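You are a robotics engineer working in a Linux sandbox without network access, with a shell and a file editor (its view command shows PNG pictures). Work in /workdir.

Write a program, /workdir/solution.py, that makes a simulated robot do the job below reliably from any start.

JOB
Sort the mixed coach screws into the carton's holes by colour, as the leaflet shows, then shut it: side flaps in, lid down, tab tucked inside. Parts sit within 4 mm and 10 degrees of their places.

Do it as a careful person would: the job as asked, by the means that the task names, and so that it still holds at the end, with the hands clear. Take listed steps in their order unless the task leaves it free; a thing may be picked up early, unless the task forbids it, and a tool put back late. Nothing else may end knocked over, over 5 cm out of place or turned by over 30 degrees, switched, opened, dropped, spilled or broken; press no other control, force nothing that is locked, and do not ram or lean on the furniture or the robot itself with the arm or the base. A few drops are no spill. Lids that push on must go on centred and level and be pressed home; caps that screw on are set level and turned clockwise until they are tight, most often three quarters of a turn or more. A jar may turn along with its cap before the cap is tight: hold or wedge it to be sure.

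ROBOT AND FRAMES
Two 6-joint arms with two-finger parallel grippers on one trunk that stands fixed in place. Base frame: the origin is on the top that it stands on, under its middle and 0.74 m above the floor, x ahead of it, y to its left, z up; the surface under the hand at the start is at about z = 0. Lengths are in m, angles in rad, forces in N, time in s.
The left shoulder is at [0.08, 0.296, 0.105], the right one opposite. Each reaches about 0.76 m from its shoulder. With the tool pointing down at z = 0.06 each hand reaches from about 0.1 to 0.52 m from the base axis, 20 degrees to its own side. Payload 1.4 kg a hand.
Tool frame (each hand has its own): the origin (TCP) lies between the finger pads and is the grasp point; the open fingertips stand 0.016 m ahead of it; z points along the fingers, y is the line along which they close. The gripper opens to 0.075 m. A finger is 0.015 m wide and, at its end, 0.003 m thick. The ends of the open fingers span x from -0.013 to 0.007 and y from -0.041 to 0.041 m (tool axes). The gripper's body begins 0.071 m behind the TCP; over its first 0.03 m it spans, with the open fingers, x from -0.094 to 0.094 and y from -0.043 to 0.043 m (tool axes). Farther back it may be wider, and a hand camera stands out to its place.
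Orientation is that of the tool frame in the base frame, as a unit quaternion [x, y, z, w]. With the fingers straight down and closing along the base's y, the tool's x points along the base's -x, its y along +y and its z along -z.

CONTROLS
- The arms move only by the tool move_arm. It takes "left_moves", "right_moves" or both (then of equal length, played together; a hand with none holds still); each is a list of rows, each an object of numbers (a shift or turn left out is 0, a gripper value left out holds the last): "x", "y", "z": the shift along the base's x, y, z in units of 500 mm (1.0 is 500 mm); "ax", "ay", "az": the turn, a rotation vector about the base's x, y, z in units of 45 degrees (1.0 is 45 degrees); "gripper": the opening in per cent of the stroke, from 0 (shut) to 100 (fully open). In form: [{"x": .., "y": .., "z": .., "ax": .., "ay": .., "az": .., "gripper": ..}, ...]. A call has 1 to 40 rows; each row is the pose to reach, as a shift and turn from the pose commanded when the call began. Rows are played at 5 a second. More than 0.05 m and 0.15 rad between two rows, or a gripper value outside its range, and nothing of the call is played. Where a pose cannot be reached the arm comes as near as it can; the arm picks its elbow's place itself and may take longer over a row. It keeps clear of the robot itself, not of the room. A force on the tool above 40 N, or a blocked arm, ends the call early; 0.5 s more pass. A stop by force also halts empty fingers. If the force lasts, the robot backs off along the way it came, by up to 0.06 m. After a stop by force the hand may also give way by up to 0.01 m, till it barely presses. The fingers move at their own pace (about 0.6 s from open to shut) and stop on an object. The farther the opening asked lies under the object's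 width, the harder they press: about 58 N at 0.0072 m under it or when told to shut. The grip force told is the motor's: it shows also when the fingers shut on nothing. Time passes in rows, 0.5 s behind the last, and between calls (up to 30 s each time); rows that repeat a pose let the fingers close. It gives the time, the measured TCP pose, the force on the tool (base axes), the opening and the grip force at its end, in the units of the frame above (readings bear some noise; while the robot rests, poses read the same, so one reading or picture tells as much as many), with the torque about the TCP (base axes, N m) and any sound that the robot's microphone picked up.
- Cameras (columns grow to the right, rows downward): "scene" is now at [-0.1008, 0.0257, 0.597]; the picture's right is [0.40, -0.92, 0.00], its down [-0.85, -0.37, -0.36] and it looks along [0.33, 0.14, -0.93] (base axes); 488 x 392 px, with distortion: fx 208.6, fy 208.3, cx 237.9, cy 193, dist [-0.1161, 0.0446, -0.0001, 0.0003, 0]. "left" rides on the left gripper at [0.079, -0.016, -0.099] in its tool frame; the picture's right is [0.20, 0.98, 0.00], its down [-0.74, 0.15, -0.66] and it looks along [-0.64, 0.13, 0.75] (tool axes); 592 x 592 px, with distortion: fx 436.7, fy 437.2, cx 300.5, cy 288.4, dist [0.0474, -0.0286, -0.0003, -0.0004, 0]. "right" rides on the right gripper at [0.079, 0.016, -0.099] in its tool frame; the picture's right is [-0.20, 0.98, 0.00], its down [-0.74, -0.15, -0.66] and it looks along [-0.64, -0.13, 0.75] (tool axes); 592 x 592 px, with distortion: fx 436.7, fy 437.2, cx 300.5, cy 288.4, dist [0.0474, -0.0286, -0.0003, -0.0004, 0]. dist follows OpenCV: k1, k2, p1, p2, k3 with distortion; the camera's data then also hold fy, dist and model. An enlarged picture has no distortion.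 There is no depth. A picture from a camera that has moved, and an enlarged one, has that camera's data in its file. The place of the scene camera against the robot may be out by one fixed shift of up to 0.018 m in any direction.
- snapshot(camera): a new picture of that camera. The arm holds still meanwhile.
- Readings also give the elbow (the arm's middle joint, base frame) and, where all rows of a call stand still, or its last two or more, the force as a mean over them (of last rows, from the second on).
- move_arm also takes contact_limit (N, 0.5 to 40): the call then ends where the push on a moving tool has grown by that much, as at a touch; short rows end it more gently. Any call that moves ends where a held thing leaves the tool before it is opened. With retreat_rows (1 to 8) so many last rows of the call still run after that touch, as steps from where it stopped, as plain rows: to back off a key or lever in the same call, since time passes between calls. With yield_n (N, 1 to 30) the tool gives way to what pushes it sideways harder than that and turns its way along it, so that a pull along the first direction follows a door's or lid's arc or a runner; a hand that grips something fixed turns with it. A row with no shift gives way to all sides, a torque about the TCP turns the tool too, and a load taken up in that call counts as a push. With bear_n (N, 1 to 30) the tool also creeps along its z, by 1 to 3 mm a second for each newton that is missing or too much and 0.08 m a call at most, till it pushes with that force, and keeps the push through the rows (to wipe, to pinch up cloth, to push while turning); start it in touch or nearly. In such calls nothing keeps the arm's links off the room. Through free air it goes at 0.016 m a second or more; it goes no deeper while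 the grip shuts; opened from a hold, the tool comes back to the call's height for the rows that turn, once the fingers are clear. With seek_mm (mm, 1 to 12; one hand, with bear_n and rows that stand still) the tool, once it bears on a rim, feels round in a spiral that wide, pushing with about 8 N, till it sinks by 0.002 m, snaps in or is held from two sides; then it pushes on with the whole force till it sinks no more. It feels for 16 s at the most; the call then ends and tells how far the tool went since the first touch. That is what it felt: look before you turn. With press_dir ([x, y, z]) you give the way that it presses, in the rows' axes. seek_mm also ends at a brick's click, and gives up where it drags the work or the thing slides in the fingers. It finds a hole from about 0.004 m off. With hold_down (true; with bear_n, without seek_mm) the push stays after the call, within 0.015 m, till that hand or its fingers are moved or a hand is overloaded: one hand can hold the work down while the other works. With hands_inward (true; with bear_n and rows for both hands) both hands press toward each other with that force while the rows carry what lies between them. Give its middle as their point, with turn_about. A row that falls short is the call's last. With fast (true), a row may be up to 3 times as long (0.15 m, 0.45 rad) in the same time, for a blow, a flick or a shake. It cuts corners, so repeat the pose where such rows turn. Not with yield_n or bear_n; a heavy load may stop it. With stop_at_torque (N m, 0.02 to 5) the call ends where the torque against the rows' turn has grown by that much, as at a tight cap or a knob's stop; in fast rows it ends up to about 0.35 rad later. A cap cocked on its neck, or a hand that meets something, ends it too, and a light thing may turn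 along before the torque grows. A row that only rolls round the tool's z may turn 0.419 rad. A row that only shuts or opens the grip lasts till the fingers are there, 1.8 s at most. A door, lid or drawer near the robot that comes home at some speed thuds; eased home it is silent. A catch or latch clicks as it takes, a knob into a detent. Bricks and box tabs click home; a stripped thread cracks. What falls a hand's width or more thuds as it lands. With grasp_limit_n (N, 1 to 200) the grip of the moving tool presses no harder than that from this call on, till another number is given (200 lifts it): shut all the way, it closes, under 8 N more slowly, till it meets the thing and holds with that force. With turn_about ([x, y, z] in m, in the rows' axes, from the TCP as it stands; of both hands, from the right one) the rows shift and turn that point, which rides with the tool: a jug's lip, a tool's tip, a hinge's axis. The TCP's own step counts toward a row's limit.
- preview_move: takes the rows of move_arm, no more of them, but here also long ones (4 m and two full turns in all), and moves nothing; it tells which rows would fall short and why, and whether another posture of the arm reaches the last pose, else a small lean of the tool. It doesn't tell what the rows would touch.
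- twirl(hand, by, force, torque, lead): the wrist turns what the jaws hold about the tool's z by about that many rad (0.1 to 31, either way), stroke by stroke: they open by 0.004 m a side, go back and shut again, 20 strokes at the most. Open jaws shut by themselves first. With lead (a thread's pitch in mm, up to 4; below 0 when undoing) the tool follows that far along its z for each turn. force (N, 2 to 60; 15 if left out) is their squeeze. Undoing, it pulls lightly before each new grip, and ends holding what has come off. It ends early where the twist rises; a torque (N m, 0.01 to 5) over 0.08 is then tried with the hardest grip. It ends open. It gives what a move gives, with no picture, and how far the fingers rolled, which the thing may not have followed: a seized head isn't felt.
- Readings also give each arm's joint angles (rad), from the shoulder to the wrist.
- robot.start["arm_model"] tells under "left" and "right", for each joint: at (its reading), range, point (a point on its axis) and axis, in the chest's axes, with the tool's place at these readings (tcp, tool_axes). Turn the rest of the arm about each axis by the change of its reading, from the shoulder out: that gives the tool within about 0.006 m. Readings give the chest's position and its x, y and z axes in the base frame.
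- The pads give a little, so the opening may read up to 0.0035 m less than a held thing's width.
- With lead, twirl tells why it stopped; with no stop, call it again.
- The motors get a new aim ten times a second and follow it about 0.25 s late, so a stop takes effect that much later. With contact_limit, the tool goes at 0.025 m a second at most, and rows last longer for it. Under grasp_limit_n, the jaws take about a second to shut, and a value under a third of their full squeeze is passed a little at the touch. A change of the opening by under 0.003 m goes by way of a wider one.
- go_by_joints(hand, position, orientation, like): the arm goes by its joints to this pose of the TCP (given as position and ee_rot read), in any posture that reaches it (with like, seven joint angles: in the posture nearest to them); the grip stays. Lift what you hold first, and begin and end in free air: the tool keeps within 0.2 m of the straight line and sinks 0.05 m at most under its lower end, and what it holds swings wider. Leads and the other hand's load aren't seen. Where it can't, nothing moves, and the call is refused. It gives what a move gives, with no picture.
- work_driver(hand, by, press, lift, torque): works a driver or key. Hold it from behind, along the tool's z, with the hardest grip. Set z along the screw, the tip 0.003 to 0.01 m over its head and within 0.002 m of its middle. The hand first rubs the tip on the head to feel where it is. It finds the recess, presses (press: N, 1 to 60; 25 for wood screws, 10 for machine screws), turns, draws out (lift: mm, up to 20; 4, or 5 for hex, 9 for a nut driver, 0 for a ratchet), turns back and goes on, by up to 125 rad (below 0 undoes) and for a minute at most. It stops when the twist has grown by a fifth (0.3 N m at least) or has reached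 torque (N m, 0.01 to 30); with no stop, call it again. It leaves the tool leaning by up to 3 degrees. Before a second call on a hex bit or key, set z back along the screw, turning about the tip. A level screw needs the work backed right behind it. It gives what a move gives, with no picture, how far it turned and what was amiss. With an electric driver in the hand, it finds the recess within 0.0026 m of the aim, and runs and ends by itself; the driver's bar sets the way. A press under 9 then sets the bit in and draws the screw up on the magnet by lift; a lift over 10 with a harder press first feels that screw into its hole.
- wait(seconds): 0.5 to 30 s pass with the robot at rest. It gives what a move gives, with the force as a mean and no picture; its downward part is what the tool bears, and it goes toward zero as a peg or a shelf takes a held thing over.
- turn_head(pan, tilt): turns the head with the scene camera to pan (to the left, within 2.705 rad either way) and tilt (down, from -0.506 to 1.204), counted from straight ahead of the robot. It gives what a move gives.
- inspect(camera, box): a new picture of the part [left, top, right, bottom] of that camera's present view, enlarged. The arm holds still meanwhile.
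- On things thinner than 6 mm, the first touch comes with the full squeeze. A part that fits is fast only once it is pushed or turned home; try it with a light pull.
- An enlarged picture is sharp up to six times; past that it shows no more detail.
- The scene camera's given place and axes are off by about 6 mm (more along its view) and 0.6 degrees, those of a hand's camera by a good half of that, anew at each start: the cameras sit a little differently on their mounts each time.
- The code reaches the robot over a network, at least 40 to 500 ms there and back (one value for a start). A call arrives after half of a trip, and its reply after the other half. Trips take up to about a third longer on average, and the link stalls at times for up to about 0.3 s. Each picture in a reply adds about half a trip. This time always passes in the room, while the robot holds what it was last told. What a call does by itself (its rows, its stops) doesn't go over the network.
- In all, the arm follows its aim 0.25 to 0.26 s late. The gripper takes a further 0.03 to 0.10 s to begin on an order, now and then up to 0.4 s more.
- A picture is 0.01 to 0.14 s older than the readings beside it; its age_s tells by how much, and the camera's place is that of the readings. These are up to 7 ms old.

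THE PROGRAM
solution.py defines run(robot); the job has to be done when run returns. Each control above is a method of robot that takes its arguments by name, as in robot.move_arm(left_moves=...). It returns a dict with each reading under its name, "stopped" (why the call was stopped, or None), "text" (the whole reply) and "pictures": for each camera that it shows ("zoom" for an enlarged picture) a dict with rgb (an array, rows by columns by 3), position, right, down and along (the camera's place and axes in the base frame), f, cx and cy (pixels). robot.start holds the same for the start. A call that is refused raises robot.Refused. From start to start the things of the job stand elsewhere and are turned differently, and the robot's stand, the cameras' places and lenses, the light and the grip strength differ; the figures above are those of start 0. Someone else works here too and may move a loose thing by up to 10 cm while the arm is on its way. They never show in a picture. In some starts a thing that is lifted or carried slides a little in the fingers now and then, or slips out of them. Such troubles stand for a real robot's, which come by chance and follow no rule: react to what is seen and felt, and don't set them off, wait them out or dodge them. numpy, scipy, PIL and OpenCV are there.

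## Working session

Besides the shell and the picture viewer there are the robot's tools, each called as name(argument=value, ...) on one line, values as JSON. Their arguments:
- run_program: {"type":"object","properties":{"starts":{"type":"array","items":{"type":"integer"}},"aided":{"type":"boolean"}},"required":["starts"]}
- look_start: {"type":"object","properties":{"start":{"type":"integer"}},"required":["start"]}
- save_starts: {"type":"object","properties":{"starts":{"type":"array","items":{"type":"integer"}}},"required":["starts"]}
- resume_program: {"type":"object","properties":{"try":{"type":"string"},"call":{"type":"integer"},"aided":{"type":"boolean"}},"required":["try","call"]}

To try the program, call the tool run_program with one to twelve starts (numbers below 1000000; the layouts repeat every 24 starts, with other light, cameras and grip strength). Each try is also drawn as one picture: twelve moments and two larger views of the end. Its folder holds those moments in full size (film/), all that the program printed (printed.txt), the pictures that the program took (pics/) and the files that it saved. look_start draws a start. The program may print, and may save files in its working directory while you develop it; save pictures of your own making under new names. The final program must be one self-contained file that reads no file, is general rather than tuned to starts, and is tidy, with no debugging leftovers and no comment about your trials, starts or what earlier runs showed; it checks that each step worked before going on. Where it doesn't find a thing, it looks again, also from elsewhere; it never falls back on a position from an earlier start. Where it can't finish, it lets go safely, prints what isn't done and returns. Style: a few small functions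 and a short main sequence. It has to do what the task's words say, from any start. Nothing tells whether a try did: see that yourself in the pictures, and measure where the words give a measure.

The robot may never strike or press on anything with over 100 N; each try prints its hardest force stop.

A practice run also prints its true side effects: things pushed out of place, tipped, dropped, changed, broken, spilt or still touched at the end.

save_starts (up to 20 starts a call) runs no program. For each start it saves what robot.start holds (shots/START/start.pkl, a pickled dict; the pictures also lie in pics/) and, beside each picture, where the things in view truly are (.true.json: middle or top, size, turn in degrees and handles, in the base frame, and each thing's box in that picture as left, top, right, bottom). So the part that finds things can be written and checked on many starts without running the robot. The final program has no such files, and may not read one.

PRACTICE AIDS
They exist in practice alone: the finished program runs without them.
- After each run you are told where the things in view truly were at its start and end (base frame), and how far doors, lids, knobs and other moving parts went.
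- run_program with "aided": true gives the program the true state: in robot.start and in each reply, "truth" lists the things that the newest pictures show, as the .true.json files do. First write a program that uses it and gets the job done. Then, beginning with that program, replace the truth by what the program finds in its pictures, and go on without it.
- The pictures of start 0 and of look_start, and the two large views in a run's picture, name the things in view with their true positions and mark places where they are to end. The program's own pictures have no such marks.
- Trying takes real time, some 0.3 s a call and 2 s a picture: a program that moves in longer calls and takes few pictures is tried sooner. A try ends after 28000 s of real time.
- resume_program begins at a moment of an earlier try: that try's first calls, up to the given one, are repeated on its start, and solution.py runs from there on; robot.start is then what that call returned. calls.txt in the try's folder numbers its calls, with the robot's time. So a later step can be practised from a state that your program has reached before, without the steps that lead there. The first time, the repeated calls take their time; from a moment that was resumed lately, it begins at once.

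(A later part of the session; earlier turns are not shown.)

```bash
cd /workdir; cat src/a_base.py src/b_kin.py src/c_belief.py src/d_arm.py
```

```text
"""Sort coach screws into their carton by colour and shut the carton.

The scene camera finds the things and checks each step; the hand cameras guide the fingers.
Every picture of a known thing also refines the errors of the arms' readings and the cameras.
Lengths are in metres; the angles in the tables below and in attitude() are in degrees.
"""
import contextlib
import functools
import itertools
from collections import Counter

import cv2
import numpy as np
from scipy import ndimage
from scipy.spatial.distance import cdist
from scipy.spatial.transform import Rotation

MM = 0.001
DEG = np.pi / 180

# The carton's frame: x along the front to the right, y towards the lid, z up from the table.
HOLES = [np.array([x, y, 28.5]) * MM for x in (-51, -17, 17, 51) for y in (20, -20)]
HOLE_COLOURS = ["yellow"] * 4 + ["black"] * 2 + ["zinc"] * 2
INSERT_Z = 28.5 * MM
CARDS = {"left": (39, 34.5), "right": (39, 34.5), "lid": (75, 86), "tab": (72, 15.3)}  # mm: half width, length
OPEN = {"left": 132, "right": 138, "lid": 128, "tab": 36}
AJAR, HOME = 35, 2.2  # where a creased flap or lid comes to rest, and the most that a shut lid stands open
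# Tucking, stage by stage: the y of the front and of the rear fingertip, and their height (mm).
TUCK = ((-59, 13, 115), (-59, 13, 76), (-52, 16, 75.5), (-46, 19, 75), (-37.5, 21, 75), (-37.5, 21, 68),
        (-37.5, 21, 56), (-39.5, 21, 51), (-42.5, 21, 46), (-47, 21, 46), (-47, 21, 62), (-50, 21, 120))
TUCK_SHIFTS = (0, 1.5, -1.5, 3)  # mm along y, from one try to the next

# The blocks, and the screws, whose frame lies in the middle of the head with z down the shank.
BLOCK_HALF, BLOCK_Z = 55 * MM, 28 * MM
SOCKETS = [np.array([x, y, 28]) * MM for x in (-25, 25) for y in (-25, 25)]
HEAD_FLATS, HEAD_HALF, TIP = 13 * MM, 2.8 * MM, 43.2 * MM
HEAD_IN_BLOCK, HEAD_IN_CARTON, LYING_Z = 49.2 * MM, 47.2 * MM, 5.5 * MM

# The hand, in the tool frame.
STROKE = 75 * MM
FINGERTIP, FINGER_CORNER = np.array([0, 0, 16]) * MM, np.array([6, 0, 16]) * MM
GRIP_POINT = np.array([-2, 0, 6]) * MM
NIP_POINT = np.array([0, 0, 12]) * MM  # the grip point for a screw that lies flat
PICK_GAP, RELEASE_GAP = 28 * MM, 20 * MM
# Taking a lying screw: the tool's heading, counted from the shank, and its lean.
NIPS = ((180, -20), (180, -30), (180, -5), (0, 40), (180, 10), (0, 25), (0, 10), (0, -10), (180, 25), (180, 40))
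# Standing a screw up in a socket, stage by stage: the share of the way to upright, and how deep its tip is (mm).
STANDING = ((0, -25), (0, -5), (0, 11), (0.35, 11), (0.7, 12), (1, 13), (1, 21))
FEELERS = ((0, 0), (3, 0), (-3, 0), (0, 3), (0, -3), (6, 0), (-6, 0), (3, 4), (-3, -4), (3, -4), (-3, 4))  # mm
ROW_UNITS = np.array([0.5] * 3 + [np.pi / 4] * 3)
REST = {"left": np.array([-0.3, -0.8, 1.95, 0.5, 1.57, 0]), "right": np.array([0, -0.8, 1.95, 0.5, 1.57, 0])}

ATTEMPTS = 12
MATCH = 1.1  # the score from which something is taken for a fallen screw
# The head's pan and the left arm's swing, one pair after the other while something is not seen.
LOOKOUTS = ((0.3, 0), (0.3, 0), (0.05, 0.5), (0.55, -0.25))
# The places beside the carton's flaps and lid where each hand's camera looks for a fallen screw.
NOOKS = np.array([[(150 * way, 10, 0), (120 * way, 110, 0)] for way in (-1, 1)]) * MM


class Trouble(Exception):
    """A step did not work."""


# ---------------------------------------------------------------- geometry

def frame(position=(0, 0, 0), turn=(0, 0, 0)):
    """A 4 x 4 pose from a position and a rotation vector or matrix."""
    pose = np.eye(4)
    turn = np.asarray(turn, float)
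    pose[:3, :3] = turn if turn.ndim == 2 else cv2.Rodrigues(turn)[0]
    pose[:3, 3] = position
    return pose


def inverse(pose):
    return frame(-pose[:3, :3].T @ pose[:3, 3], pose[:3, :3].T)


def apply(pose, points):
    return np.asarray(points) @ pose[:3, :3].T + pose[:3, 3]


def on_table(x, y, yaw):
    return frame((x, y, 0), (0, 0, yaw))


def yaw_of(pose):
    return np.arctan2(pose[1, 0], pose[0, 0])


def raised(pose, height):
    return frame((0, 0, height)) @ pose


def difference(start, end):
    """Shift and rotation vector, in the outer frame's axes, that lead from one pose to another."""
    turn = Rotation.from_matrix(end[:3, :3] @ start[:3, :3].T).as_rotvec()
    return np.concatenate([end[:3, 3] - start[:3, 3], turn])


def moved(pose, step):
    return frame(pose[:3, 3] + step[:3], frame(turn=step[3:])[:3, :3] @ pose[:3, :3])


def attitude(heading, lean=0, roll=0):
    """The tool pointing down, its camera looking along `heading`, its fingers leant that way."""
    turn = Rotation.from_euler("ZYX", [heading, -lean, roll], degrees=True).as_matrix()
    return turn @ np.diag([-1.0, 1, -1])


def tool_at(point, turn, tool_point):
    """The tool pose with this rotation that brings a point of the tool to a place."""
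    return frame(point - turn @ tool_point, turn)


def box(pose, low, high):
    """A box between two corners (mm) of a frame, as its inverse pose and half sizes."""
    low, high = np.array(low) * MM, np.array(high) * MM
    return inverse(pose @ frame((low + high) / 2)), (high - low) / 2


def clearance(balls, boxes):
    """The least distance between balls (x, y, z, radius) and boxes."""
    poses, halves = map(np.array, zip(*boxes))
    local = balls[:, :3] @ poses[:, :3, :3].transpose(0, 2, 1) + poses[:, None, :3, 3]
    outside = np.abs(local) - halves[:, None]
    distance = np.linalg.norm(np.maximum(outside, 0), axis=2) + np.minimum(outside.max(2), 0)
    return (distance - balls[:, 3]).min()


def spacing(balls, others):
    """The least distance between two sets of balls."""
    return (cdist(balls[:, :3], others[:, :3]) - balls[:, 3:] - others[:, 3]).min()


def hidden(eye, points, boxes):
    """Which of the points a box hides from the eye."""
    result = np.zeros(len(points), bool)
    for pose, half in boxes:
        start = apply(pose, eye)
        ray = apply(pose, points) - start + 1e-9
        near, far = (-half - start) / ray, (half - start) / ray
        enter, leave = np.minimum(near, far).max(1), np.maximum(near, far).min(1)
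        result |= (enter < leave) & (enter < 0.995) & (leave > 0)
    return result


# ---------------------------------------------------------------- shapes

def hinge(part, angles):
    """The frame of a flap, the lid or the tab in the carton's: x along the fold, y along the card."""
    if part == "tab":
        return hinge("lid", angles) @ frame((0, CARDS["lid"][1] * MM, 0), ((angles["tab"] - 90) * DEG, 0, 0))
    place, yaw = {"left": ((-75, 0, 57), -90), "right": ((75, 0, 57), 90),
                  "lid": ((0, 45, 58), 180)}[part]
    return frame(np.array(place) * MM, (0, 0, yaw * DEG)) @ frame(turn=(angles[part] * DEG, 0, 0))


def screw_boxes(screw):
    return [box(screw, (-7.5, -6.5, -2.8), (7.5, 6.5, 2.8)), box(screw, (-4, -4, 0), (4, 4, 43))]


def upright(pose, place, height):
    """The pose of a screw that stands at a place of a thing, its flats facing the thing's x."""
    return pose @ frame((*place[:2], height), attitude(90))


def lying(pose, head, yaw):
    """The pose of a screw that lies on a thing, its tip pointing along `yaw`."""
    return pose @ frame(head, (0, 0, yaw)) @ frame(turn=(0, 94 * DEG, 0))


@functools.lru_cache
def hand_balls(gap, side):
    """Balls that fill the fingers, the gripper's body and the camera, in the tool frame."""
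    balls = []
    for back in (2.5, 7, 13, 20, 28, 37, 47, 58, 70):
        thick = np.interp(back, (0, 28, 80), (2.5, 7, 28))
        edge = np.interp(back, (0, 22, 55, 61, 71), (-5.5, -24, -54, -64, -95))
        radius = max(0.6 * thick, 2.5)
        for x in np.linspace(edge + radius, 6 - radius, int((6 - edge) / (1.7 * radius)) + 1):
            balls += [(x, way * (gap / MM + thick) / 2, 16 - back, radius) for way in (-1, 1)]
    wide = max(gap / MM / 2 + 14, 34)
    balls += [(x, y, -80, 17) for x in np.linspace(-81, -7, 4) for y in np.linspace(-wide, wide, 4)]
    balls += [(-44, 0, z, 32) for z in (-110, -145, -180)]
    out = 1 if side == "right" else -1
    balls += [(x, out * (x + 44) / 7.3, -116, 9) for x in (0, 20, 40, 60)] + [(88, out * 18, -111, 20)]
    return np.array(balls) * MM


SURROUNDINGS = [box(np.eye(4), *corners) for corners in (
    ((-900, -900, -50), (900, 900, 0)),  # the table
    ((-50, -50, 0), (50, 50, 25)), ((-25, -25, 0), (25, 25, 600)),  # the scene camera's pole
    ((25, 265, 0), (95, 335, 70)), ((25, -335, 0), (95, -265, 70)),  # the arms' feet
    ((540, -900, 0), (900, 900, 900)), ((-900, -900, 0), (900, -445, 900)))]  # the ends of the work space
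ROBOT_FRONT = 75 * MM  # the robot's feet cover the table up to this x
UNKNOWN_PLACE = (0.05, 0.05, 0.3)
SCREW_BALLS = np.array([(0, 0, 0, 7.5)] + [(0, 0, z, 4) for z in (10, 17, 24, 31, 39)]) * MM


def placed(pose, balls):
    return np.c_[apply(pose, balls[:, :3]), balls[:, 3]]



# ---------------------------------------------------------------- arms

class Chain:
    """The kinematics of one arm: from joint readings, given their errors, to true poses and back."""

    JOINTS = [0, 1, 3, 4, 5, 6]
    # Errors: offsets and play of the joints, sag of shoulder and wrist, shift and tilt of the foot.
    EXPECTED = np.r_[np.zeros(12), 0.012, 0.015, np.zeros(5)]
    SPREAD = np.r_[[0.022] * 6, [0.0013] * 6, 0.008, 0.005, 0.006, 0.004, 0.003, 0.008, 0.012]
    EXACT = np.zeros(19)

    def __init__(self, start, side):
        model, chest = start["arm_model"][side], np.array(start["chest position"])
        self.zero = np.array(model["at"])[self.JOINTS]
        self.low, self.high = np.array(model["range"])[self.JOINTS].T
        self.points = np.array(model["point"])[self.JOINTS] + chest
        axes = np.array(model["axis"])[self.JOINTS]
        self.axes = axes / np.linalg.norm(axes, axis=1, keepdims=True)
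        turn = Rotation.from_matrix(np.array(model["tool_axes"]).T).as_matrix()
        self.tool = frame(np.array(model["tcp"]) + chest, turn)

    def links(self, joints, errors=EXACT):
        """The tool's pose, and each joint's point and axis."""
        sag = (0, errors[12] * np.sin(joints[1]), 0, errors[13] * np.sin(sum(joints[1:4])), 0, 0)
        angles = joints - self.zero + errors[:6] + errors[6:12] + sag
        turn, shift, points, axes = cv2.Rodrigues(np.append(errors[17:19], 0))[0], errors[14:17], [], []
        for point, axis, angle in zip(self.points, self.axes, angles):
            points.append(turn @ point + shift)
            axes.append(turn @ axis)
            turn = turn @ cv2.Rodrigues(axis * angle)[0]
            shift = points[-1] - turn @ point
        return frame(shift, turn) @ self.tool, np.array(points), np.array(axes)

    def pose(self, joints, errors=EXACT):
        return self.links(joints, errors)[0]

    def solve(self, goal, joints=None, errors=EXACT):
        """Joint readings for a tool pose, regardless of the joints' ranges; None if there are none."""
        if joints is None:
            wrist = apply(goal, (-0.044, 0, -0.17)) - self.points[0]
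            joints = np.array([np.arctan2(wrist[1], wrist[0]) * self.axes[0, 2], 0.1, 1.8, 1, 1.57, 0])
        weight = np.array([1, 1, 1, 0.2, 0.2, 0.2])
        for _ in range(20):
            pose, points, axes = self.links(joints, errors)
            error = difference(pose, goal) * weight
            if np.abs(error).max() < 3e-5:
                return joints
            jacobian = np.hstack([np.cross(axes, pose[:3, 3] - points), axes]) * weight
            step = np.linalg.solve(jacobian @ jacobian.T + 1e-5 * np.eye(6), jacobian @ error)
            joints = joints + step * min(1, 0.6 / np.abs(step).max())
        return None

    def margin(self, joints):
        """How far (rad) the joints are from their ends, and the arm from a singular posture."""
        if joints is None:
            return -1
        _, points, axes = self.links(joints)
        wrist_out = (points[4] - points[0])[:2] @ (axes[1, 1], -axes[1, 0])
        return min((joints - self.low).min(), (self.high - joints).min(), joints[2] / 2 - 0.25, 4 * wrist_out - 0.12)


class Belief:
    """A Kalman filter over named entries: errors of the arms and cameras, places of the things."""

    def __init__(self):
        self.slots, self.mean, self.cov = {}, np.zeros(0), np.zeros((0, 0))

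    def __getitem__(self, name):
        return self.mean[self.slots[name]]

    def copy(self):
        twin = Belief()
        twin.adopt(self)
        return twin

    def adopt(self, other):
        self.slots, self.mean, self.cov = dict(other.slots), other.mean.copy(), other.cov.copy()

    def reset(self, name, value, spread):
        """Begin an entry anew."""
        if name not in self.slots:
            self.slots[name] = len(self.mean) + np.arange(len(spread))
            self.mean, self.cov = (np.pad(part, (0, len(spread))) for part in (self.mean, self.cov))
        self.drift(name, spread, keep=0)
        self.mean[self.slots[name]] = value

    def drift(self, name, spread, keep=1, part=slice(None)):
        """Let an entry, or a part of it, keep only a share of its value and change by chance."""
        slot = self.slots[name][part]
        self.mean[slot] *= keep
        self.cov[slot] *= keep
        self.cov[:, slot] *= keep
        self.cov[slot, slot] += np.square(spread)

    def given(self, misfit, names, start=None, outlier=np.inf):
        """The belief after a measurement, and how many standard deviations off that was.

        misfit(belief) gives the measurement's errors in standard deviations; it depends on `names`.
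        """
        trial, prior = (start or self).copy(), np.linalg.inv(self.cov)
        for _ in range(3):
            errors = misfit(trial)
            slope = np.zeros((len(trial.mean), len(errors)))
            for index in np.concatenate([self.slots[name] for name in names]):
                trial.mean[index] += 1e-5
                slope[index] = (misfit(trial) - errors) / 1e-5
                trial.mean[index] -= 1e-5
            weighted = slope / (1 + (errors / outlier) ** 2)
            trial.cov = np.linalg.inv(prior + weighted @ slope.T)
            trial.mean += trial.cov @ (prior @ (self.mean - trial.mean) - weighted @ errors)
        shift = trial.mean - self.mean
        return trial, np.sqrt(shift @ prior @ shift + (misfit(trial) ** 2).sum())


class Arm:
    """One arm. Its poses are the true ones as far as the belief knows; its joint angles are as read."""

    def __init__(self, scene, side):
        start = scene.robot.start
        self.scene, self.side, self.chain = scene, side, Chain(start, side)
        scene.belief.reset(side, Chain.EXPECTED, Chain.SPREAD)
        scene.belief.reset(side + " camera", 0, [3.5 * MM] * 3 + [0.3 * DEG] * 3)
        self.held, self.colour = None, None  # a held screw's pose in the tool frame, and its colour
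        self.shunned = []  # postures in which something went wrong
        self.joints = self.chain.zero
        self.read(start)
        self.mount = inverse(self.chain.pose(self.joints)) @ camera_pose(start["pictures"][side])

    def read(self, reply):
        angles = np.array(reply[self.side + "_joint angles"])[Chain.JOINTS]
        turn = Rotation.from_quat(reply[self.side + "_ee_rot"]).as_matrix()
        finer = self.chain.solve(frame(reply[self.side + "_position"], turn), angles)
        keep = np.exp(-np.abs(angles - self.joints).max() / 0.3)  # the play changes as the arm moves
        self.scene.belief.drift(self.side, Chain.SPREAD[6:12] * np.sqrt(1 - keep ** 2), keep, slice(6, 12))
        self.joints = angles if finer is None else finer
        self.gap, self.force = reply[self.side + "_finger_gap"], np.array(reply[self.side + "_ft_force"])
        if self.held is not None and self.gap < 3 * MM:
            self.held = None
            self.grip(HEAD_FLATS)
            raise Trouble("the screw slipped out of the fingers")

    @property
    def errors(self):
        return self.scene.belief[self.side]

    @property
    def pose(self):
        return self.chain.pose(self.joints, self.errors)

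    def solve(self, goal, near=None):
        return self.chain.solve(goal, near, self.errors)

    def balls(self, joints, gap=None, held=None):
        """Balls that fill the upper arm (five), the forearm and wrist (seven), the hand and a held screw."""
        tool, points, axes = self.chain.links(joints, self.errors)
        line = np.vstack([points[1] + np.outer(np.arange(5) / 4, points[2] - points[1]),
                          points[2] + np.outer(np.arange(1, 6) / 5, points[3] - points[2]),
                          points[4], points[4] - 0.03 * axes[4] * axes[0, 2]])
        hand = hand_balls(round(self.gap if gap is None else gap, 3), self.side)
        screw = [] if held is None else [placed(tool @ held, SCREW_BALLS)]
        return np.vstack([np.c_[line, [0.05, 0.04, 0.04, 0.04, 0.05] + [0.04] * 7], placed(tool, hand), *screw])

    def room(self, joints, obstacles, gap=None, held=None):
        """How far the arm in a posture is from boxes and balls, and its hand from its upper arm."""
        boxes, others = obstacles
        balls = self.balls(joints, gap, held)
        return min(clearance(balls[1:], boxes), spacing(balls, others), spacing(balls[12:], balls[:5]))

    def glide(self, start, end, pace=1.0):
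        """Joint angles, row by row, from one posture to another."""
        poses = [self.chain.pose(joints) for joints in np.linspace(start, end, 5)]
        steps = np.array([difference(*pair) for pair in zip(poses, poses[1:])]).reshape(-1, 2, 3)
        rows = 4 * (np.linalg.norm(steps, axis=2) / (0.036, 0.12)).max() / pace
        return list(np.linspace(start, end, int(rows) + 2)[1:])

    def route(self, end):
        """A way to a posture that keeps clear of everything: straight, or by a small detour."""
        start = self.joints
        room = functools.partial(self.room, obstacles=self.scene.obstacles(self), held=self.held)
        ends = [(self.chain.pose(joints)[:3, 3], room(joints) - 0.3 * abs(room(joints)) - MM)
                for joints in (start, end)]
        margin = min(0.05, self.chain.margin(start), self.chain.margin(end))

        def free(joints):
            place = self.chain.pose(joints)[:3, 3]
            needed = min(tight + 0.15 * np.linalg.norm(place - near) for near, tight in ends)
            return room(joints) >= min(15 * MM, needed)

        lift, chance = np.array([0, -0.6, -0.2, -0.2, 0, 0]), np.random.default_rng(0)
        for detour in np.linspace(0, 1, 150):
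            stops = [start + (end - start) * share + detour * (lift + 0.5 * chance.normal(size=6))
                     for share in (0.15, 0.85)]
            legs = list(zip([start] + stops, stops + [end]))
            if min(map(self.chain.margin, stops)) >= margin and all(
                    free(joints) for leg in legs for joints in self.glide(*leg, pace=0.4)):
                return [joints for leg in legs for joints in self.glide(*leg)]
        self.shunned.append(end)
        raise Trouble(f"the {self.side} arm finds no free way")

    def line(self, *goals, step=15 * MM):
        """Joint angles, row by row, that take the tool straight through these poses."""
        pose, path = self.pose, [self.joints]
        for goal in goals:
            change = difference(pose, goal)
            rows = int(max(np.linalg.norm(change[:3]) / step, np.linalg.norm(change[3:]) / 0.1)) + 1
            for share in np.arange(1, rows + 1) / rows:
                path.append(self.solve(moved(pose, change * share), path[-1]))
                if self.chain.margin(path[-1]) < min(0.005, self.chain.margin(self.joints) - 0.005):
                    raise Trouble(f"the {self.side} arm does not reach")
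            pose = goal
        return path[1:]

    def rows(self, path, gap):
        """The rows of move_arm for a path. As it begins at the reading, they make up for any lag."""
        grip = {} if gap is None else {"gripper": float(min(100 * gap / STROKE, 100))}
        steps = [difference(self.chain.pose(path[0]), self.chain.pose(joints)) for joints in path[1:]]
        return [dict(zip(("x", "y", "z", "ax", "ay", "az"), map(float, step / ROW_UNITS)), **grip)
                for step in steps]

    def play(self, path, gap=None, **options):
        return self.scene.play({self: path}, gap, **options)

    def go(self, *goals, step=15 * MM, gap=None, **options):
        return self.play(self.line(*goals, step=step), gap, **options)

    def press(self, *goals, step, gap=None):
        """Go on against a touch. The next move then begins at the aim and not at the reading."""
        path = self.line(*goals, step=step)
        self.play(path, gap)
        self.joints = path[-1]

    def travel(self, goal):
        end = self.solve(goal)
        if self.chain.margin(end) < 0.02:
            raise Trouble(f"the {self.side} arm does not reach")
        self.play(self.route(end))

    def settle(self, goal):
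        """Bring the tool exactly to a pose nearby."""
        for _ in range(4):
            if np.abs(difference(self.pose, goal) * (1, 1, 1, 0.05, 0.05, 0.05)).max() < 0.6 * MM:
                return
            self.go(goal)

    def grip(self, gap, force=200):
        self.play([self.joints] * 2, gap, grasp_limit_n=force)

    def rest(self, swing=0):
        """Stand upright, out of the other arm's and the scene camera's way."""
        stance = REST[self.side] + (swing, 0, 0, 0, 0, 0)
        if np.abs(self.joints - stance).max() > 0.1:
            self.play(self.route(stance))
```

```bash
cd /workdir; cat src/e_things.py src/f_view.py
```

```text
# ---------------------------------------------------------------- things

def trace(corners, step=3):
    """Short pieces of edge along a line through corners (mm). Seen from outside, the side on
    their right is the lighter one."""
    corners, pieces = np.array(corners, float), []
    for start, end in zip(corners, corners[1:]):
        count = max(1, round(np.linalg.norm(end - start) / step))
        shares = ((np.arange(count) + 0.5) / count)[:, None, None] + [[0], [0.001]]
        pieces.append(start + shares * (end - start))
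    return np.concatenate(pieces) * MM


def patch(left, right, near, far, z, dark=True):
    """The edge of a rectangle (mm) that is darker or lighter than what lies around it."""
    corners = [(left, near, z), (right, near, z), (right, far, z), (left, far, z), (left, near, z)]
    return trace(corners if dark else corners[::-1])


def ring(centre, radius, count=12):
    """The edge of a dark disc."""
    angles = np.arange(count)[:, None] * 2 * np.pi / count + [0, 0.01]
    return centre + radius * np.dstack([np.cos(angles), np.sin(angles), 0 * angles])


# The edges that the carton is known by. Those of the lid and the tab are given in the lid's frame.
HOLE_RIMS = [ring(place, 4.5 * MM) for place in HOLES]
LABELS = [patch(-68.4, -0.6, -8, 8, 28.5), patch(1, 33, -8, 8, 28.5), patch(35, 68.2, -8, 8, 28.5, dark=False)]
FRONT_STRIPE = apply(frame(turn=(90 * DEG, 0, 0)), patch(-74.5, 74.5, 39.6, 50.2, 45.2))
LID_PRINT = np.concatenate([trace([(-75.3, 75, 1.3), (-75.3, 0, 1.3), (75.3, 0, 1.3), (75.3, 75, 1.3)]),
                            patch(-73.4, 73.4, 10.5, 26.3, 1.3)])
TAB_FOLD, TAB_EDGE = trace([(-62, 86, 1), (62, 86, 1)]), trace([(-62, 95.6, -12), (62, 95.6, -12)])
# Where the colour of a screw and of the carton's insert is read.
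HEAD_SPOTS = np.vstack([ring((0, 0, -HEAD_HALF), radius * MM)[:, 0] for radius in (2, 3.5, 5)])
SHANK_SPOTS = np.vstack([ring((0, 0, depth * MM), 2.5 * MM, 6)[:, 0] for depth in range(0, 20, 3)])
INSERT_SPOTS = np.array([(x * MM, y * MM, INSERT_Z) for x in (-34, 0, 34) for y in (-14, 14, 30)])
PLAN = np.dstack(np.meshgrid(*[np.arange(-150, 151) * MM] * 2))  # where a fallen screw is sought around a thing


def blueness(rgb):
    """Tells the table from card and wood, and their lit faces from the dark ones."""
    return (rgb[..., 2] - rgb[..., 0]) / (rgb.mean(2) / 2 + rgb.mean() / 2 + 5)


class Thing:
    """Something on the table, with edges for the cameras to find and boxes for the arms to avoid."""

    contrast, covered = staticmethod(blueness), False

    def __init__(self, belief, name):
        self.belief, self.name, self.screws = belief, name, {}
        self.names = (name,)  # the entries of the belief that the place of its edges depends on

    @property
    def pose(self):
        return on_table(*self.belief[self.name])

    def floor(self, places):
        """Where the middle of a screw's head is if it lies at these places (x, y), on the thing or beside it."""
        return np.concatenate([places, LYING_Z + BLOCK_Z * (np.abs(places) < self.half).all(-1, keepdims=True)], -1)


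class Block(Thing):
    """A block with four sockets; `screws` gives the colour of the screw in each full one."""

    half, radius, level, tile, turns = BLOCK_HALF, 90 * MM, BLOCK_Z, 0.16, np.arange(-135, -45, 6) * DEG
    EDGE = trace([(55, -53, 0), (55, 53, 0)])

    def screw(self, socket):
        return upright(self.pose, SOCKETS[socket], HEAD_IN_BLOCK)

    def edges(self, eye, belief):
        sides = []
        for side in (frame(turn=(0, 0, quarter * np.pi / 2)) for quarter in range(4)):
            face = (eye @ side[:3, 0] - BLOCK_HALF) / eye[2]  # how much of this side shows
            for height in (BLOCK_Z,) if face < 0.01 else (BLOCK_Z, 0) if face > 0.15 else ():
                sides.append(apply(side, self.EDGE + (0, 0, height)))
        return np.concatenate(sides)

    def boxes(self, pose):
        return [box(pose, (-54.9, -54.9, 0.1), (54.9, 54.9, 27.9))] + [
            part for socket in self.screws for part in screw_boxes(upright(pose, SOCKETS[socket], HEAD_IN_BLOCK))]


class Carton(Thing):
    """The carton; `screws` gives the colour in each full hole, `flaps` how far each flap is open."""

    half, radius, tile, turns = (75 * MM, 45 * MM), 90 * MM, 0.32, np.arange(-160, -20, 5) * DEG

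    def __init__(self, belief, name):
        super().__init__(belief, name)
        self.names, self.flaps = (name, "lid"), {part: OPEN[part] for part in ("left", "right")}
        self.shifts = itertools.cycle(TUCK_SHIFTS)
        self.expect_lid(OPEN["lid"])

    def expect_lid(self, angle):
        self.belief.reset("lid", angle * DEG, [4 * DEG])

    @property
    def angles(self):
        return {**OPEN, **self.flaps, "lid": self.belief["lid"][0] / DEG}

    @property
    def covered(self):
        """Whether the lid hides the inside, so that the carton is known by the lid's print."""
        return self.angles["lid"] < 60

    @property
    def level(self):
        return 70 * MM if self.covered else INSERT_Z

    def contrast(self, rgb):
        return blueness(rgb) if self.covered else np.log(rgb[..., 2] + 10)

    def free_holes(self, colour):
        return [hole for hole, name in enumerate(HOLE_COLOURS) if name == colour and hole not in self.screws]

    def screw(self, hole):
        return upright(self.pose, HOLES[hole], HEAD_IN_CARTON)

    def edges(self, eye, belief):
        if not self.covered:
            return np.concatenate([rim for hole, rim in enumerate(HOLE_RIMS) if hole not in self.screws] + LABELS)
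        lid = hinge("lid", {"lid": belief["lid"][0] / DEG})
        if eye[1] > -0.1:
            return apply(lid, LID_PRINT)
        end = TAB_EDGE if self.angles["lid"] > 15 else TAB_FOLD
        return np.concatenate([apply(lid, LID_PRINT), apply(lid, end), FRONT_STRIPE])

    def boxes(self, pose, without=None):
        walls = [box(pose, (-75, y, 0), (75, y + 1, 56)) for y in (-45, 44)]
        walls += [box(pose, (x, -45, 0), (x + 1, 45, 56)) for x in (-75, 74)]
        cards = [box(pose @ hinge(part, self.angles), (-half, 0, -0.5), (half, length, 0.5))
                 for part, (half, length) in CARDS.items() if part != without]
        return [box(pose, (-75, -45, 0), (75, 45, 28))] + walls + cards + [
            part for hole in self.screws for part in screw_boxes(upright(pose, HOLES[hole], HEAD_IN_CARTON))]


class Leaflet(Thing):
    """The leaflet on its stand; its frame lies in the middle of its lower edge."""

    radius, level, tile, turns = 350 * MM, 0, 0.16, np.arange(-120, -58, 3) * DEG
    SHEET = frame(turn=(63 * DEG, 0, 0))
    EDGE = apply(SHEET, trace([(-210, 100, 0), (-210, 0, 0), (210, 0, 0), (210, 100, 0)], 6))

    def edges(self, eye, belief):
        return self.EDGE

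    def boxes(self, pose):
        return [box(pose @ self.SHEET, (-209, 1, -40), (209, 297, -1))]


# ---------------------------------------------------------------- seeing

def camera_pose(picture):
    turn = np.array([picture[axis] for axis in ("right", "down", "along")]).T
    return frame(picture["position"], Rotation.from_matrix(turn).as_matrix())


def sample(image, pixels):
    return ndimage.map_coordinates(image, (pixels[..., 1], pixels[..., 0]), order=1, mode="nearest")


def normals(pieces):
    """Unit vectors to the lighter side of pieces of edge in a picture."""
    along = pieces[:, 1] - pieces[:, 0]
    return along[:, ::-1] * (-1, 1) / np.linalg.norm(along, axis=1, keepdims=True)


def grain(images):
    """The edges in some images as complex numbers, whose angle is twice that of the slope."""
    down, right = np.nan_to_num(np.gradient(images, axis=(1, 2)))
    return ((right + 1j * down) ** 2).sum(0)


def screw_outline(change, points):
    """The best match of a lying screw in the change between two plans of these points: its score and pose."""
    tint = np.nan_to_num(np.clip(np.linalg.norm(change - 0.8 * change.mean(0), axis=0) / 0.12 - 1, -1, 1))
    edges, matches = grain(change) / (np.abs(grain(change)) + 0.01), []
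    for yaw in np.arange(0, 360, 5) * DEG:
        along, across = np.moveaxis(PLAN[100:-100, 100:-100] @ frame(turn=(0, 0, yaw))[:2, :2], 2, 0) / MM
        shape = np.abs(across) < np.interp(along, (-3.2, -3, 3, 3.2, 35, 43), (0, 7, 7, 4, 4, 0))
        shape = cv2.GaussianBlur(shape / shape.sum(), None, 0.7)
        outline = 1.5 * grain([shape]) / np.abs(grain([shape])).sum()
        scores = sum(cv2.filter2D(image, -1, model, borderType=cv2.BORDER_CONSTANT)
                     for image, model in ((tint, shape), (edges.real, outline.real), (edges.imag, outline.imag)))
        _, score, _, (column, row) = cv2.minMaxLoc(scores)
        matches.append((score, column, row, yaw))
    score, column, row, yaw = max(matches)
    height = sample(points[..., 2], np.array([(column + 12 * np.cos(yaw), row + 12 * np.sin(yaw))]).round())
    return score, lying(np.eye(4), (*points[row, column, :2], *height), yaw)


class View:
    """A picture and the camera that took it: the scene camera, or that of an arm."""

    def __init__(self, scene, picture, arm=None):
        self.scene, self.arm = scene, arm
        self.names = (arm.side + " camera", arm.side) if arm else ("scene camera",)
        self.rgb, self.stated = picture["rgb"].astype(np.float32), camera_pose(picture)
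        if arm:  # count the camera's stated place from the tool
            self.joints, self.stated = arm.joints, inverse(arm.chain.pose(arm.joints)) @ self.stated
        self.focal = np.array([picture["f"], picture.get("fy", picture["f"])])
        self.centre, self.dist = np.array([picture["cx"], picture["cy"]]), picture.get("dist", (0, 0))
        self.free = self.free_of(np.vstack([a.balls(a.joints, held=a.held) for a in scene.arms.values()]))

    def pose(self, belief=None):
        belief = belief or self.scene.belief
        pose = self.stated @ frame(*belief[self.names[0]].reshape(2, 3))
        return self.arm.chain.pose(self.joints, belief[self.arm.side]) @ pose if self.arm else pose

    def pixels(self, points, belief=None):
        local = apply(inverse(self.pose(belief)), points)
        flat = local[..., :2] / np.maximum(local[..., 2:], MM)
        square = np.minimum((flat ** 2).sum(-1, keepdims=True), 3)
        return flat * (1 + self.dist[0] * square + self.dist[1] * square ** 2) * self.focal + self.centre

    def scale(self, points, belief=None):
        """Pixels a metre at these points."""
        return self.focal[0] / np.maximum(apply(inverse(self.pose(belief)), points)[..., 2], MM)

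    def free_of(self, balls):
        """A mask of the pixels that these balls do not cover."""
        free = np.pad(np.ones(np.array(self.rgb.shape[:2]) - 8, np.uint8), 4)
        for pixel, scale, radius in zip(self.pixels(balls[:, :3]), self.scale(balls[:, :3]), balls[:, 3]):
            if self.focal[0] / scale > radius + 15 * MM:
                cv2.circle(free, tuple(map(int, pixel)), int(scale * (radius + 2 * MM)), 0, -1)
        return free

    def shows(self, points, belief=None):
        """Which of the points lie in the picture and not behind an arm."""
        return sample(self.free, self.pixels(points, belief)) > 0

    def search(self, thing, centre, reach, turns):
        """The best match of a thing's edges within reach of a place, as its score and x, y, yaw."""
        cell, eye, middle = thing.radius / 60, self.pose()[:3, 3], np.array([*centre, thing.level])
        steps = np.arange(-int(reach / cell) - 60, int(reach / cell) + 61) * cell
        places = middle + np.dstack(np.meshgrid(steps, -steps, [0]))
        pixels = self.pixels(places)
        blur = max(0.5, self.scale(middle) * cell / 2)
        plan = sample(cv2.GaussianBlur(thing.contrast(self.rgb), None, min(blur, 6)), pixels)
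        covered = hidden(eye, places.reshape(-1, 3), self.scene.boxes(without=thing)).reshape(plan.shape)
        free = (sample(self.free, pixels) * ~ndimage.binary_dilation(covered, iterations=2)).astype(np.float32)
        slope = np.dstack(np.gradient(cv2.GaussianBlur(plan, None, 1.0))[::-1])
        slope *= free[..., None] / np.sqrt((slope ** 2).sum(2, keepdims=True) + 0.03 ** 2)
        best = (-np.inf, None)
        for turn in turns:
            pose = on_table(*centre, turn)
            edges = apply(pose, thing.edges(apply(inverse(pose), eye), self.scene.belief))
            edges = edges[~hidden(eye, edges[:, 0], thing.boxes(pose))]
            edges = eye + (edges - eye) * (eye[2] - thing.level) / (eye[2] - edges[..., 2:])
            pieces = (edges - middle)[..., :2] * (1, -1) / cell + 60
            pieces, model = pieces[np.abs(pieces[:, 0] - 60).max(1) < 60], np.zeros((121, 121, 2), np.float32)
            np.add.at(model, tuple(pieces[:, 0].round().astype(int).T[::-1]), normals(pieces))
            seen = cv2.matchTemplate(free, np.linalg.norm(model, axis=2), cv2.TM_CCORR)
            scores = cv2.matchTemplate(slope, model, cv2.TM_CCORR) / np.sqrt(np.maximum(seen, 0) + 10)
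            _, score, _, (column, row) = cv2.minMaxLoc(scores)
            if score > best[0]:
                best = score, np.array([centre[0] + steps[column + 60], centre[1] - steps[row + 60], turn])
        return best

    def match(self, image, edges, belief, reach):
        """Where edges (base frame) show in the picture: the pixels, normals, and which were found."""
        pieces, span = self.pixels(edges, belief), max(1.5, reach * np.median(self.scale(edges[:, 0], belief)))
        across, steps = normals(pieces), np.arange(-int(4 * span) - 4, int(4 * span) + 5) / 4
        profile = sample(image, pieces[:, :1] + steps[:, None] * across[:, None])
        rise, steps = profile[:, 8:] - profile[:, :-8], steps[4:-4]
        peak = (rise * (1 - 0.3 * (steps / span) ** 2)).argmax(1)
        found = (rise.max(1) > 0.08) & (peak > 0) & (peak < len(steps) - 1)
        return pieces[:, 0] + steps[peak, None] * across, across, found

    def fit(self, thing, prior, reaches=(4 * MM, 2.5 * MM, 1.5 * MM, 1 * MM)):
        """Refine a belief by the thing's edges. Gives it, and the count and share of edges that fit."""
        image, belief, good = cv2.GaussianBlur(thing.contrast(self.rgb), None, 0.8), prior, []
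        others = self.scene.boxes(without=thing)
        for reach in reaches:
            pose, eye = on_table(*belief[thing.name]), self.pose(belief)[:3, 3]
            model = functools.partial(thing.edges, apply(inverse(pose), eye))
            edges = apply(pose, model(belief))
            screens = others if thing.covered else others + thing.boxes(pose)
            shown = self.shows(edges[:, 0], belief) & ~hidden(eye, edges[:, 0], screens)
            targets, across, found = self.match(image, edges, belief, reach)
            found &= shown
            if found.sum() < 12:
                return prior, 0, 0
            scale = np.median(self.scale(edges[:, 0], belief))
            noise = (0.3 + 0.1 * MM * scale) * np.sqrt(found.sum() / 12)

            def misfit(trial):
                pixels = self.pixels(apply(on_table(*trial[thing.name]), model(trial)[found, 0]), trial)
                return ((pixels - targets[found]) * across[found]).sum(1) / noise

            tolerance = max(0.7, reach * scale / 2.5) / noise
            belief, _ = prior.given(misfit, self.names + thing.names, belief, tolerance)
            good = np.abs(misfit(belief)) < 1.5 * tolerance
        return belief, good.sum(), good.sum() / shown.sum()

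    def follow(self, thing, reach, turn):
        """The best fit of a thing near its believed place, whether it has stayed there or not."""
        place = self.scene.belief[thing.name]
        _, seen = self.search(thing, place[:2], reach, place[2] + np.arange(-turn, turn + 0.01, 2.5 * DEG))
        marks = np.array([(x, y, thing.level) for x in (-0.04, 0.04) for y in (-0.03, 0.03)])
        pixels = self.pixels(apply(on_table(*seen), marks))
        noise = 4 * MM * self.scale(apply(on_table(*seen), marks))[:, None]

        def misfit(trial):
            return ((self.pixels(apply(on_table(*trial[thing.name]), marks), trial) - pixels) / noise).ravel()

        stayed, shifted = self.scene.belief.copy(), self.scene.belief.copy()
        stayed.drift(thing.name, (0.2 * MM, 0.2 * MM, 0.1 * DEG))
        shifted.reset(thing.name, seen, UNKNOWN_PLACE)
        fitted, count, share = None, 0, 0
        for belief in (stayed, shifted):
            rough, surprise = belief.given(misfit, (*self.names, thing.name))
            if surprise < 4 and share < 0.85:
                result = self.fit(thing, rough)
                self.scene.note("locate", self.names[-1], thing.name, *result[1:], surprise, "MOVED" * (belief is shifted))
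                if result[1] > 1.15 * count:
                    fitted, count, share = result
        return fitted, count, share

    def locate(self, thing, reach=30 * MM, turn=10 * DEG):
        """Find a thing near its believed place and learn from that. Tells whether it was found."""
        fitted, count, share = self.follow(thing, reach, turn)
        if count < 20 or share < 0.55:
            return False
        if share < 0.85 and np.prod(self.follow(thing, 110 * MM, 15 * DEG)[1:]) > 1.25 * count * share:
            return False  # it has been moved, and only a part of its pattern fits here
        self.scene.belief.adopt(fitted)
        return True

    def gauge_lid(self, carton):
        """Get a first idea of how far the lid of a covered carton stands open."""
        x, y, yaw = self.scene.belief[carton.name]

        def score(angle):
            carton.expect_lid(angle)
            return self.search(carton, (x, y), 30 * MM, yaw + np.arange(-10, 11, 2.5) * DEG)[0]

        carton.expect_lid(max(range(0, 56, 4), key=score))

    def colours(self, points):
        return np.array([sample(channel, self.pixels(points)) for channel in np.moveaxis(self.rgb, 2, 0)]) + 10

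    def plan(self, points):
        """The colours at a grid of points, as if seen from above; nan where they are hidden."""
        covered = hidden(self.pose()[:3, 3], points.reshape(-1, 3), self.scene.boxes()).reshape(PLAN.shape[:2])
        along, behind, _ = np.moveaxis(apply(inverse(self.scene.leaflet.pose), points), 2, 0) / MM
        covered |= (np.abs(along) < 230) & (behind > -10)  # the leaflet's edge could pass for a screw
        covered = ndimage.binary_dilation(covered | ~self.shows(points))
        return np.where(covered, np.nan, np.log(self.colours(points), dtype=float))

    def litter(self, centre):
        """The best match of a screw that lies on the table or on a block near a place: its score and pose."""
        points = self.scene.floor(PLAN + centre[:2])
        plan, change = self.plan(points), np.full((3, *PLAN.shape[:2]), np.nan)
        for level in (points[..., 2] < BLOCK_Z, points[..., 2] > BLOCK_Z):
            seen = ndimage.binary_erosion(level & np.isfinite(plan[0]) & (points[..., 0] > ROBOT_FRONT))
            if seen.any():
                nearest = tuple(ndimage.distance_transform_edt(~seen, return_distances=False, return_indices=True))
                bare = [cv2.medianBlur(np.uint8(45 * channel[nearest]), 35) / 45 for channel in plan]
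                change = np.where(seen, plan - bare, change)
        return screw_outline(change, points)

    def screw_colour(self, screw, wood):
        """The name of the colour of a screw that stands on something brown; None if no screw is there."""
        _, green, blue = self.colours(apply(screw, np.vstack([HEAD_SPOTS, SHANK_SPOTS])))
        if np.percentile(1 - blue / green, 90) > 0.47:  # glare may whiten the head, but not the shank
            return "yellow"
        red, green, _ = np.median(self.colours(apply(screw, HEAD_SPOTS)), axis=1)
        return None if green < 0.83 * red else "zinc" if green > 0.8 * wood[0] else "black"

    def hole_is_filled(self, carton, hole, least=0.15):
        """Whether something other than the insert shows where the head of a screw belongs."""
        insert = np.median(self.colours(apply(carton.pose, INSERT_SPOTS)), axis=1, keepdims=True)
        change = np.log(self.colours(apply(carton.screw(hole), HEAD_SPOTS)) / insert)
        self.scene.note("filled", hole, np.median(np.linalg.norm(change - 0.6 * change.mean(0), axis=0)))
        return np.median(np.linalg.norm(change - 0.6 * change.mean(0), axis=0)) > least

    def flap_is_folded(self, carton, part):
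        """Whether a flap shows its white outside over the carton, in contrast to the lid's brown inside."""
        shades = []
        for card, angle in ((part, AJAR), ("lid", carton.angles["lid"])):
            points = [(x * MM, y * MM, 0) for x in range(-30, 31, 10) for y in (14, 20, 26)]
            red, _, blue = self.colours(apply(carton.pose @ hinge(card, {card: angle}), points))
            shades.append(np.median(blue / red))
        self.scene.note("flap", part, shades[0] / shades[1])
        return shades[0] > 1.2 * shades[1]

    def fingertips(self, backdrop):
        """Learn how a hand's camera sits from where the open fingertips darken a view taken with shut fingers."""
        belief, arm, shade = self.scene.belief, self.arm, (self.rgb.max(2) + 1) / (backdrop.rgb.max(2) + 1)
        tips = apply(arm.pose, [(6 * MM, way * (arm.gap / 2 + 1.4 * MM), 15 * MM) for way in (-1, 1)])
        seen = []
        for left, top in self.pixels(tips).astype(int) - 45:
            window = cv2.resize(shade[top:top + 90, left:left + 90], None, fx=4, fy=4)
            labels, _ = ndimage.label(window < (np.percentile(window, 2) + np.median(window)) / 2)
            rows, columns = np.nonzero(labels == 1 + np.bincount(labels.ravel())[1:].argmax())
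            seen.append((left + (columns[rows < rows.min() + 8].mean() + 0.5) / 4 - 0.5, top + rows.min() / 4 - 0.5))
        fitted, surprise = belief.given(lambda trial: (self.pixels(tips, trial) - seen).ravel() / 0.8, self.names[:1])
        self.scene.note("tips", self.names[1], surprise, fitted[self.names[0]][:3] / MM)
        if surprise < 4.5:
            belief.adopt(fitted)
        return surprise < 4.5
```

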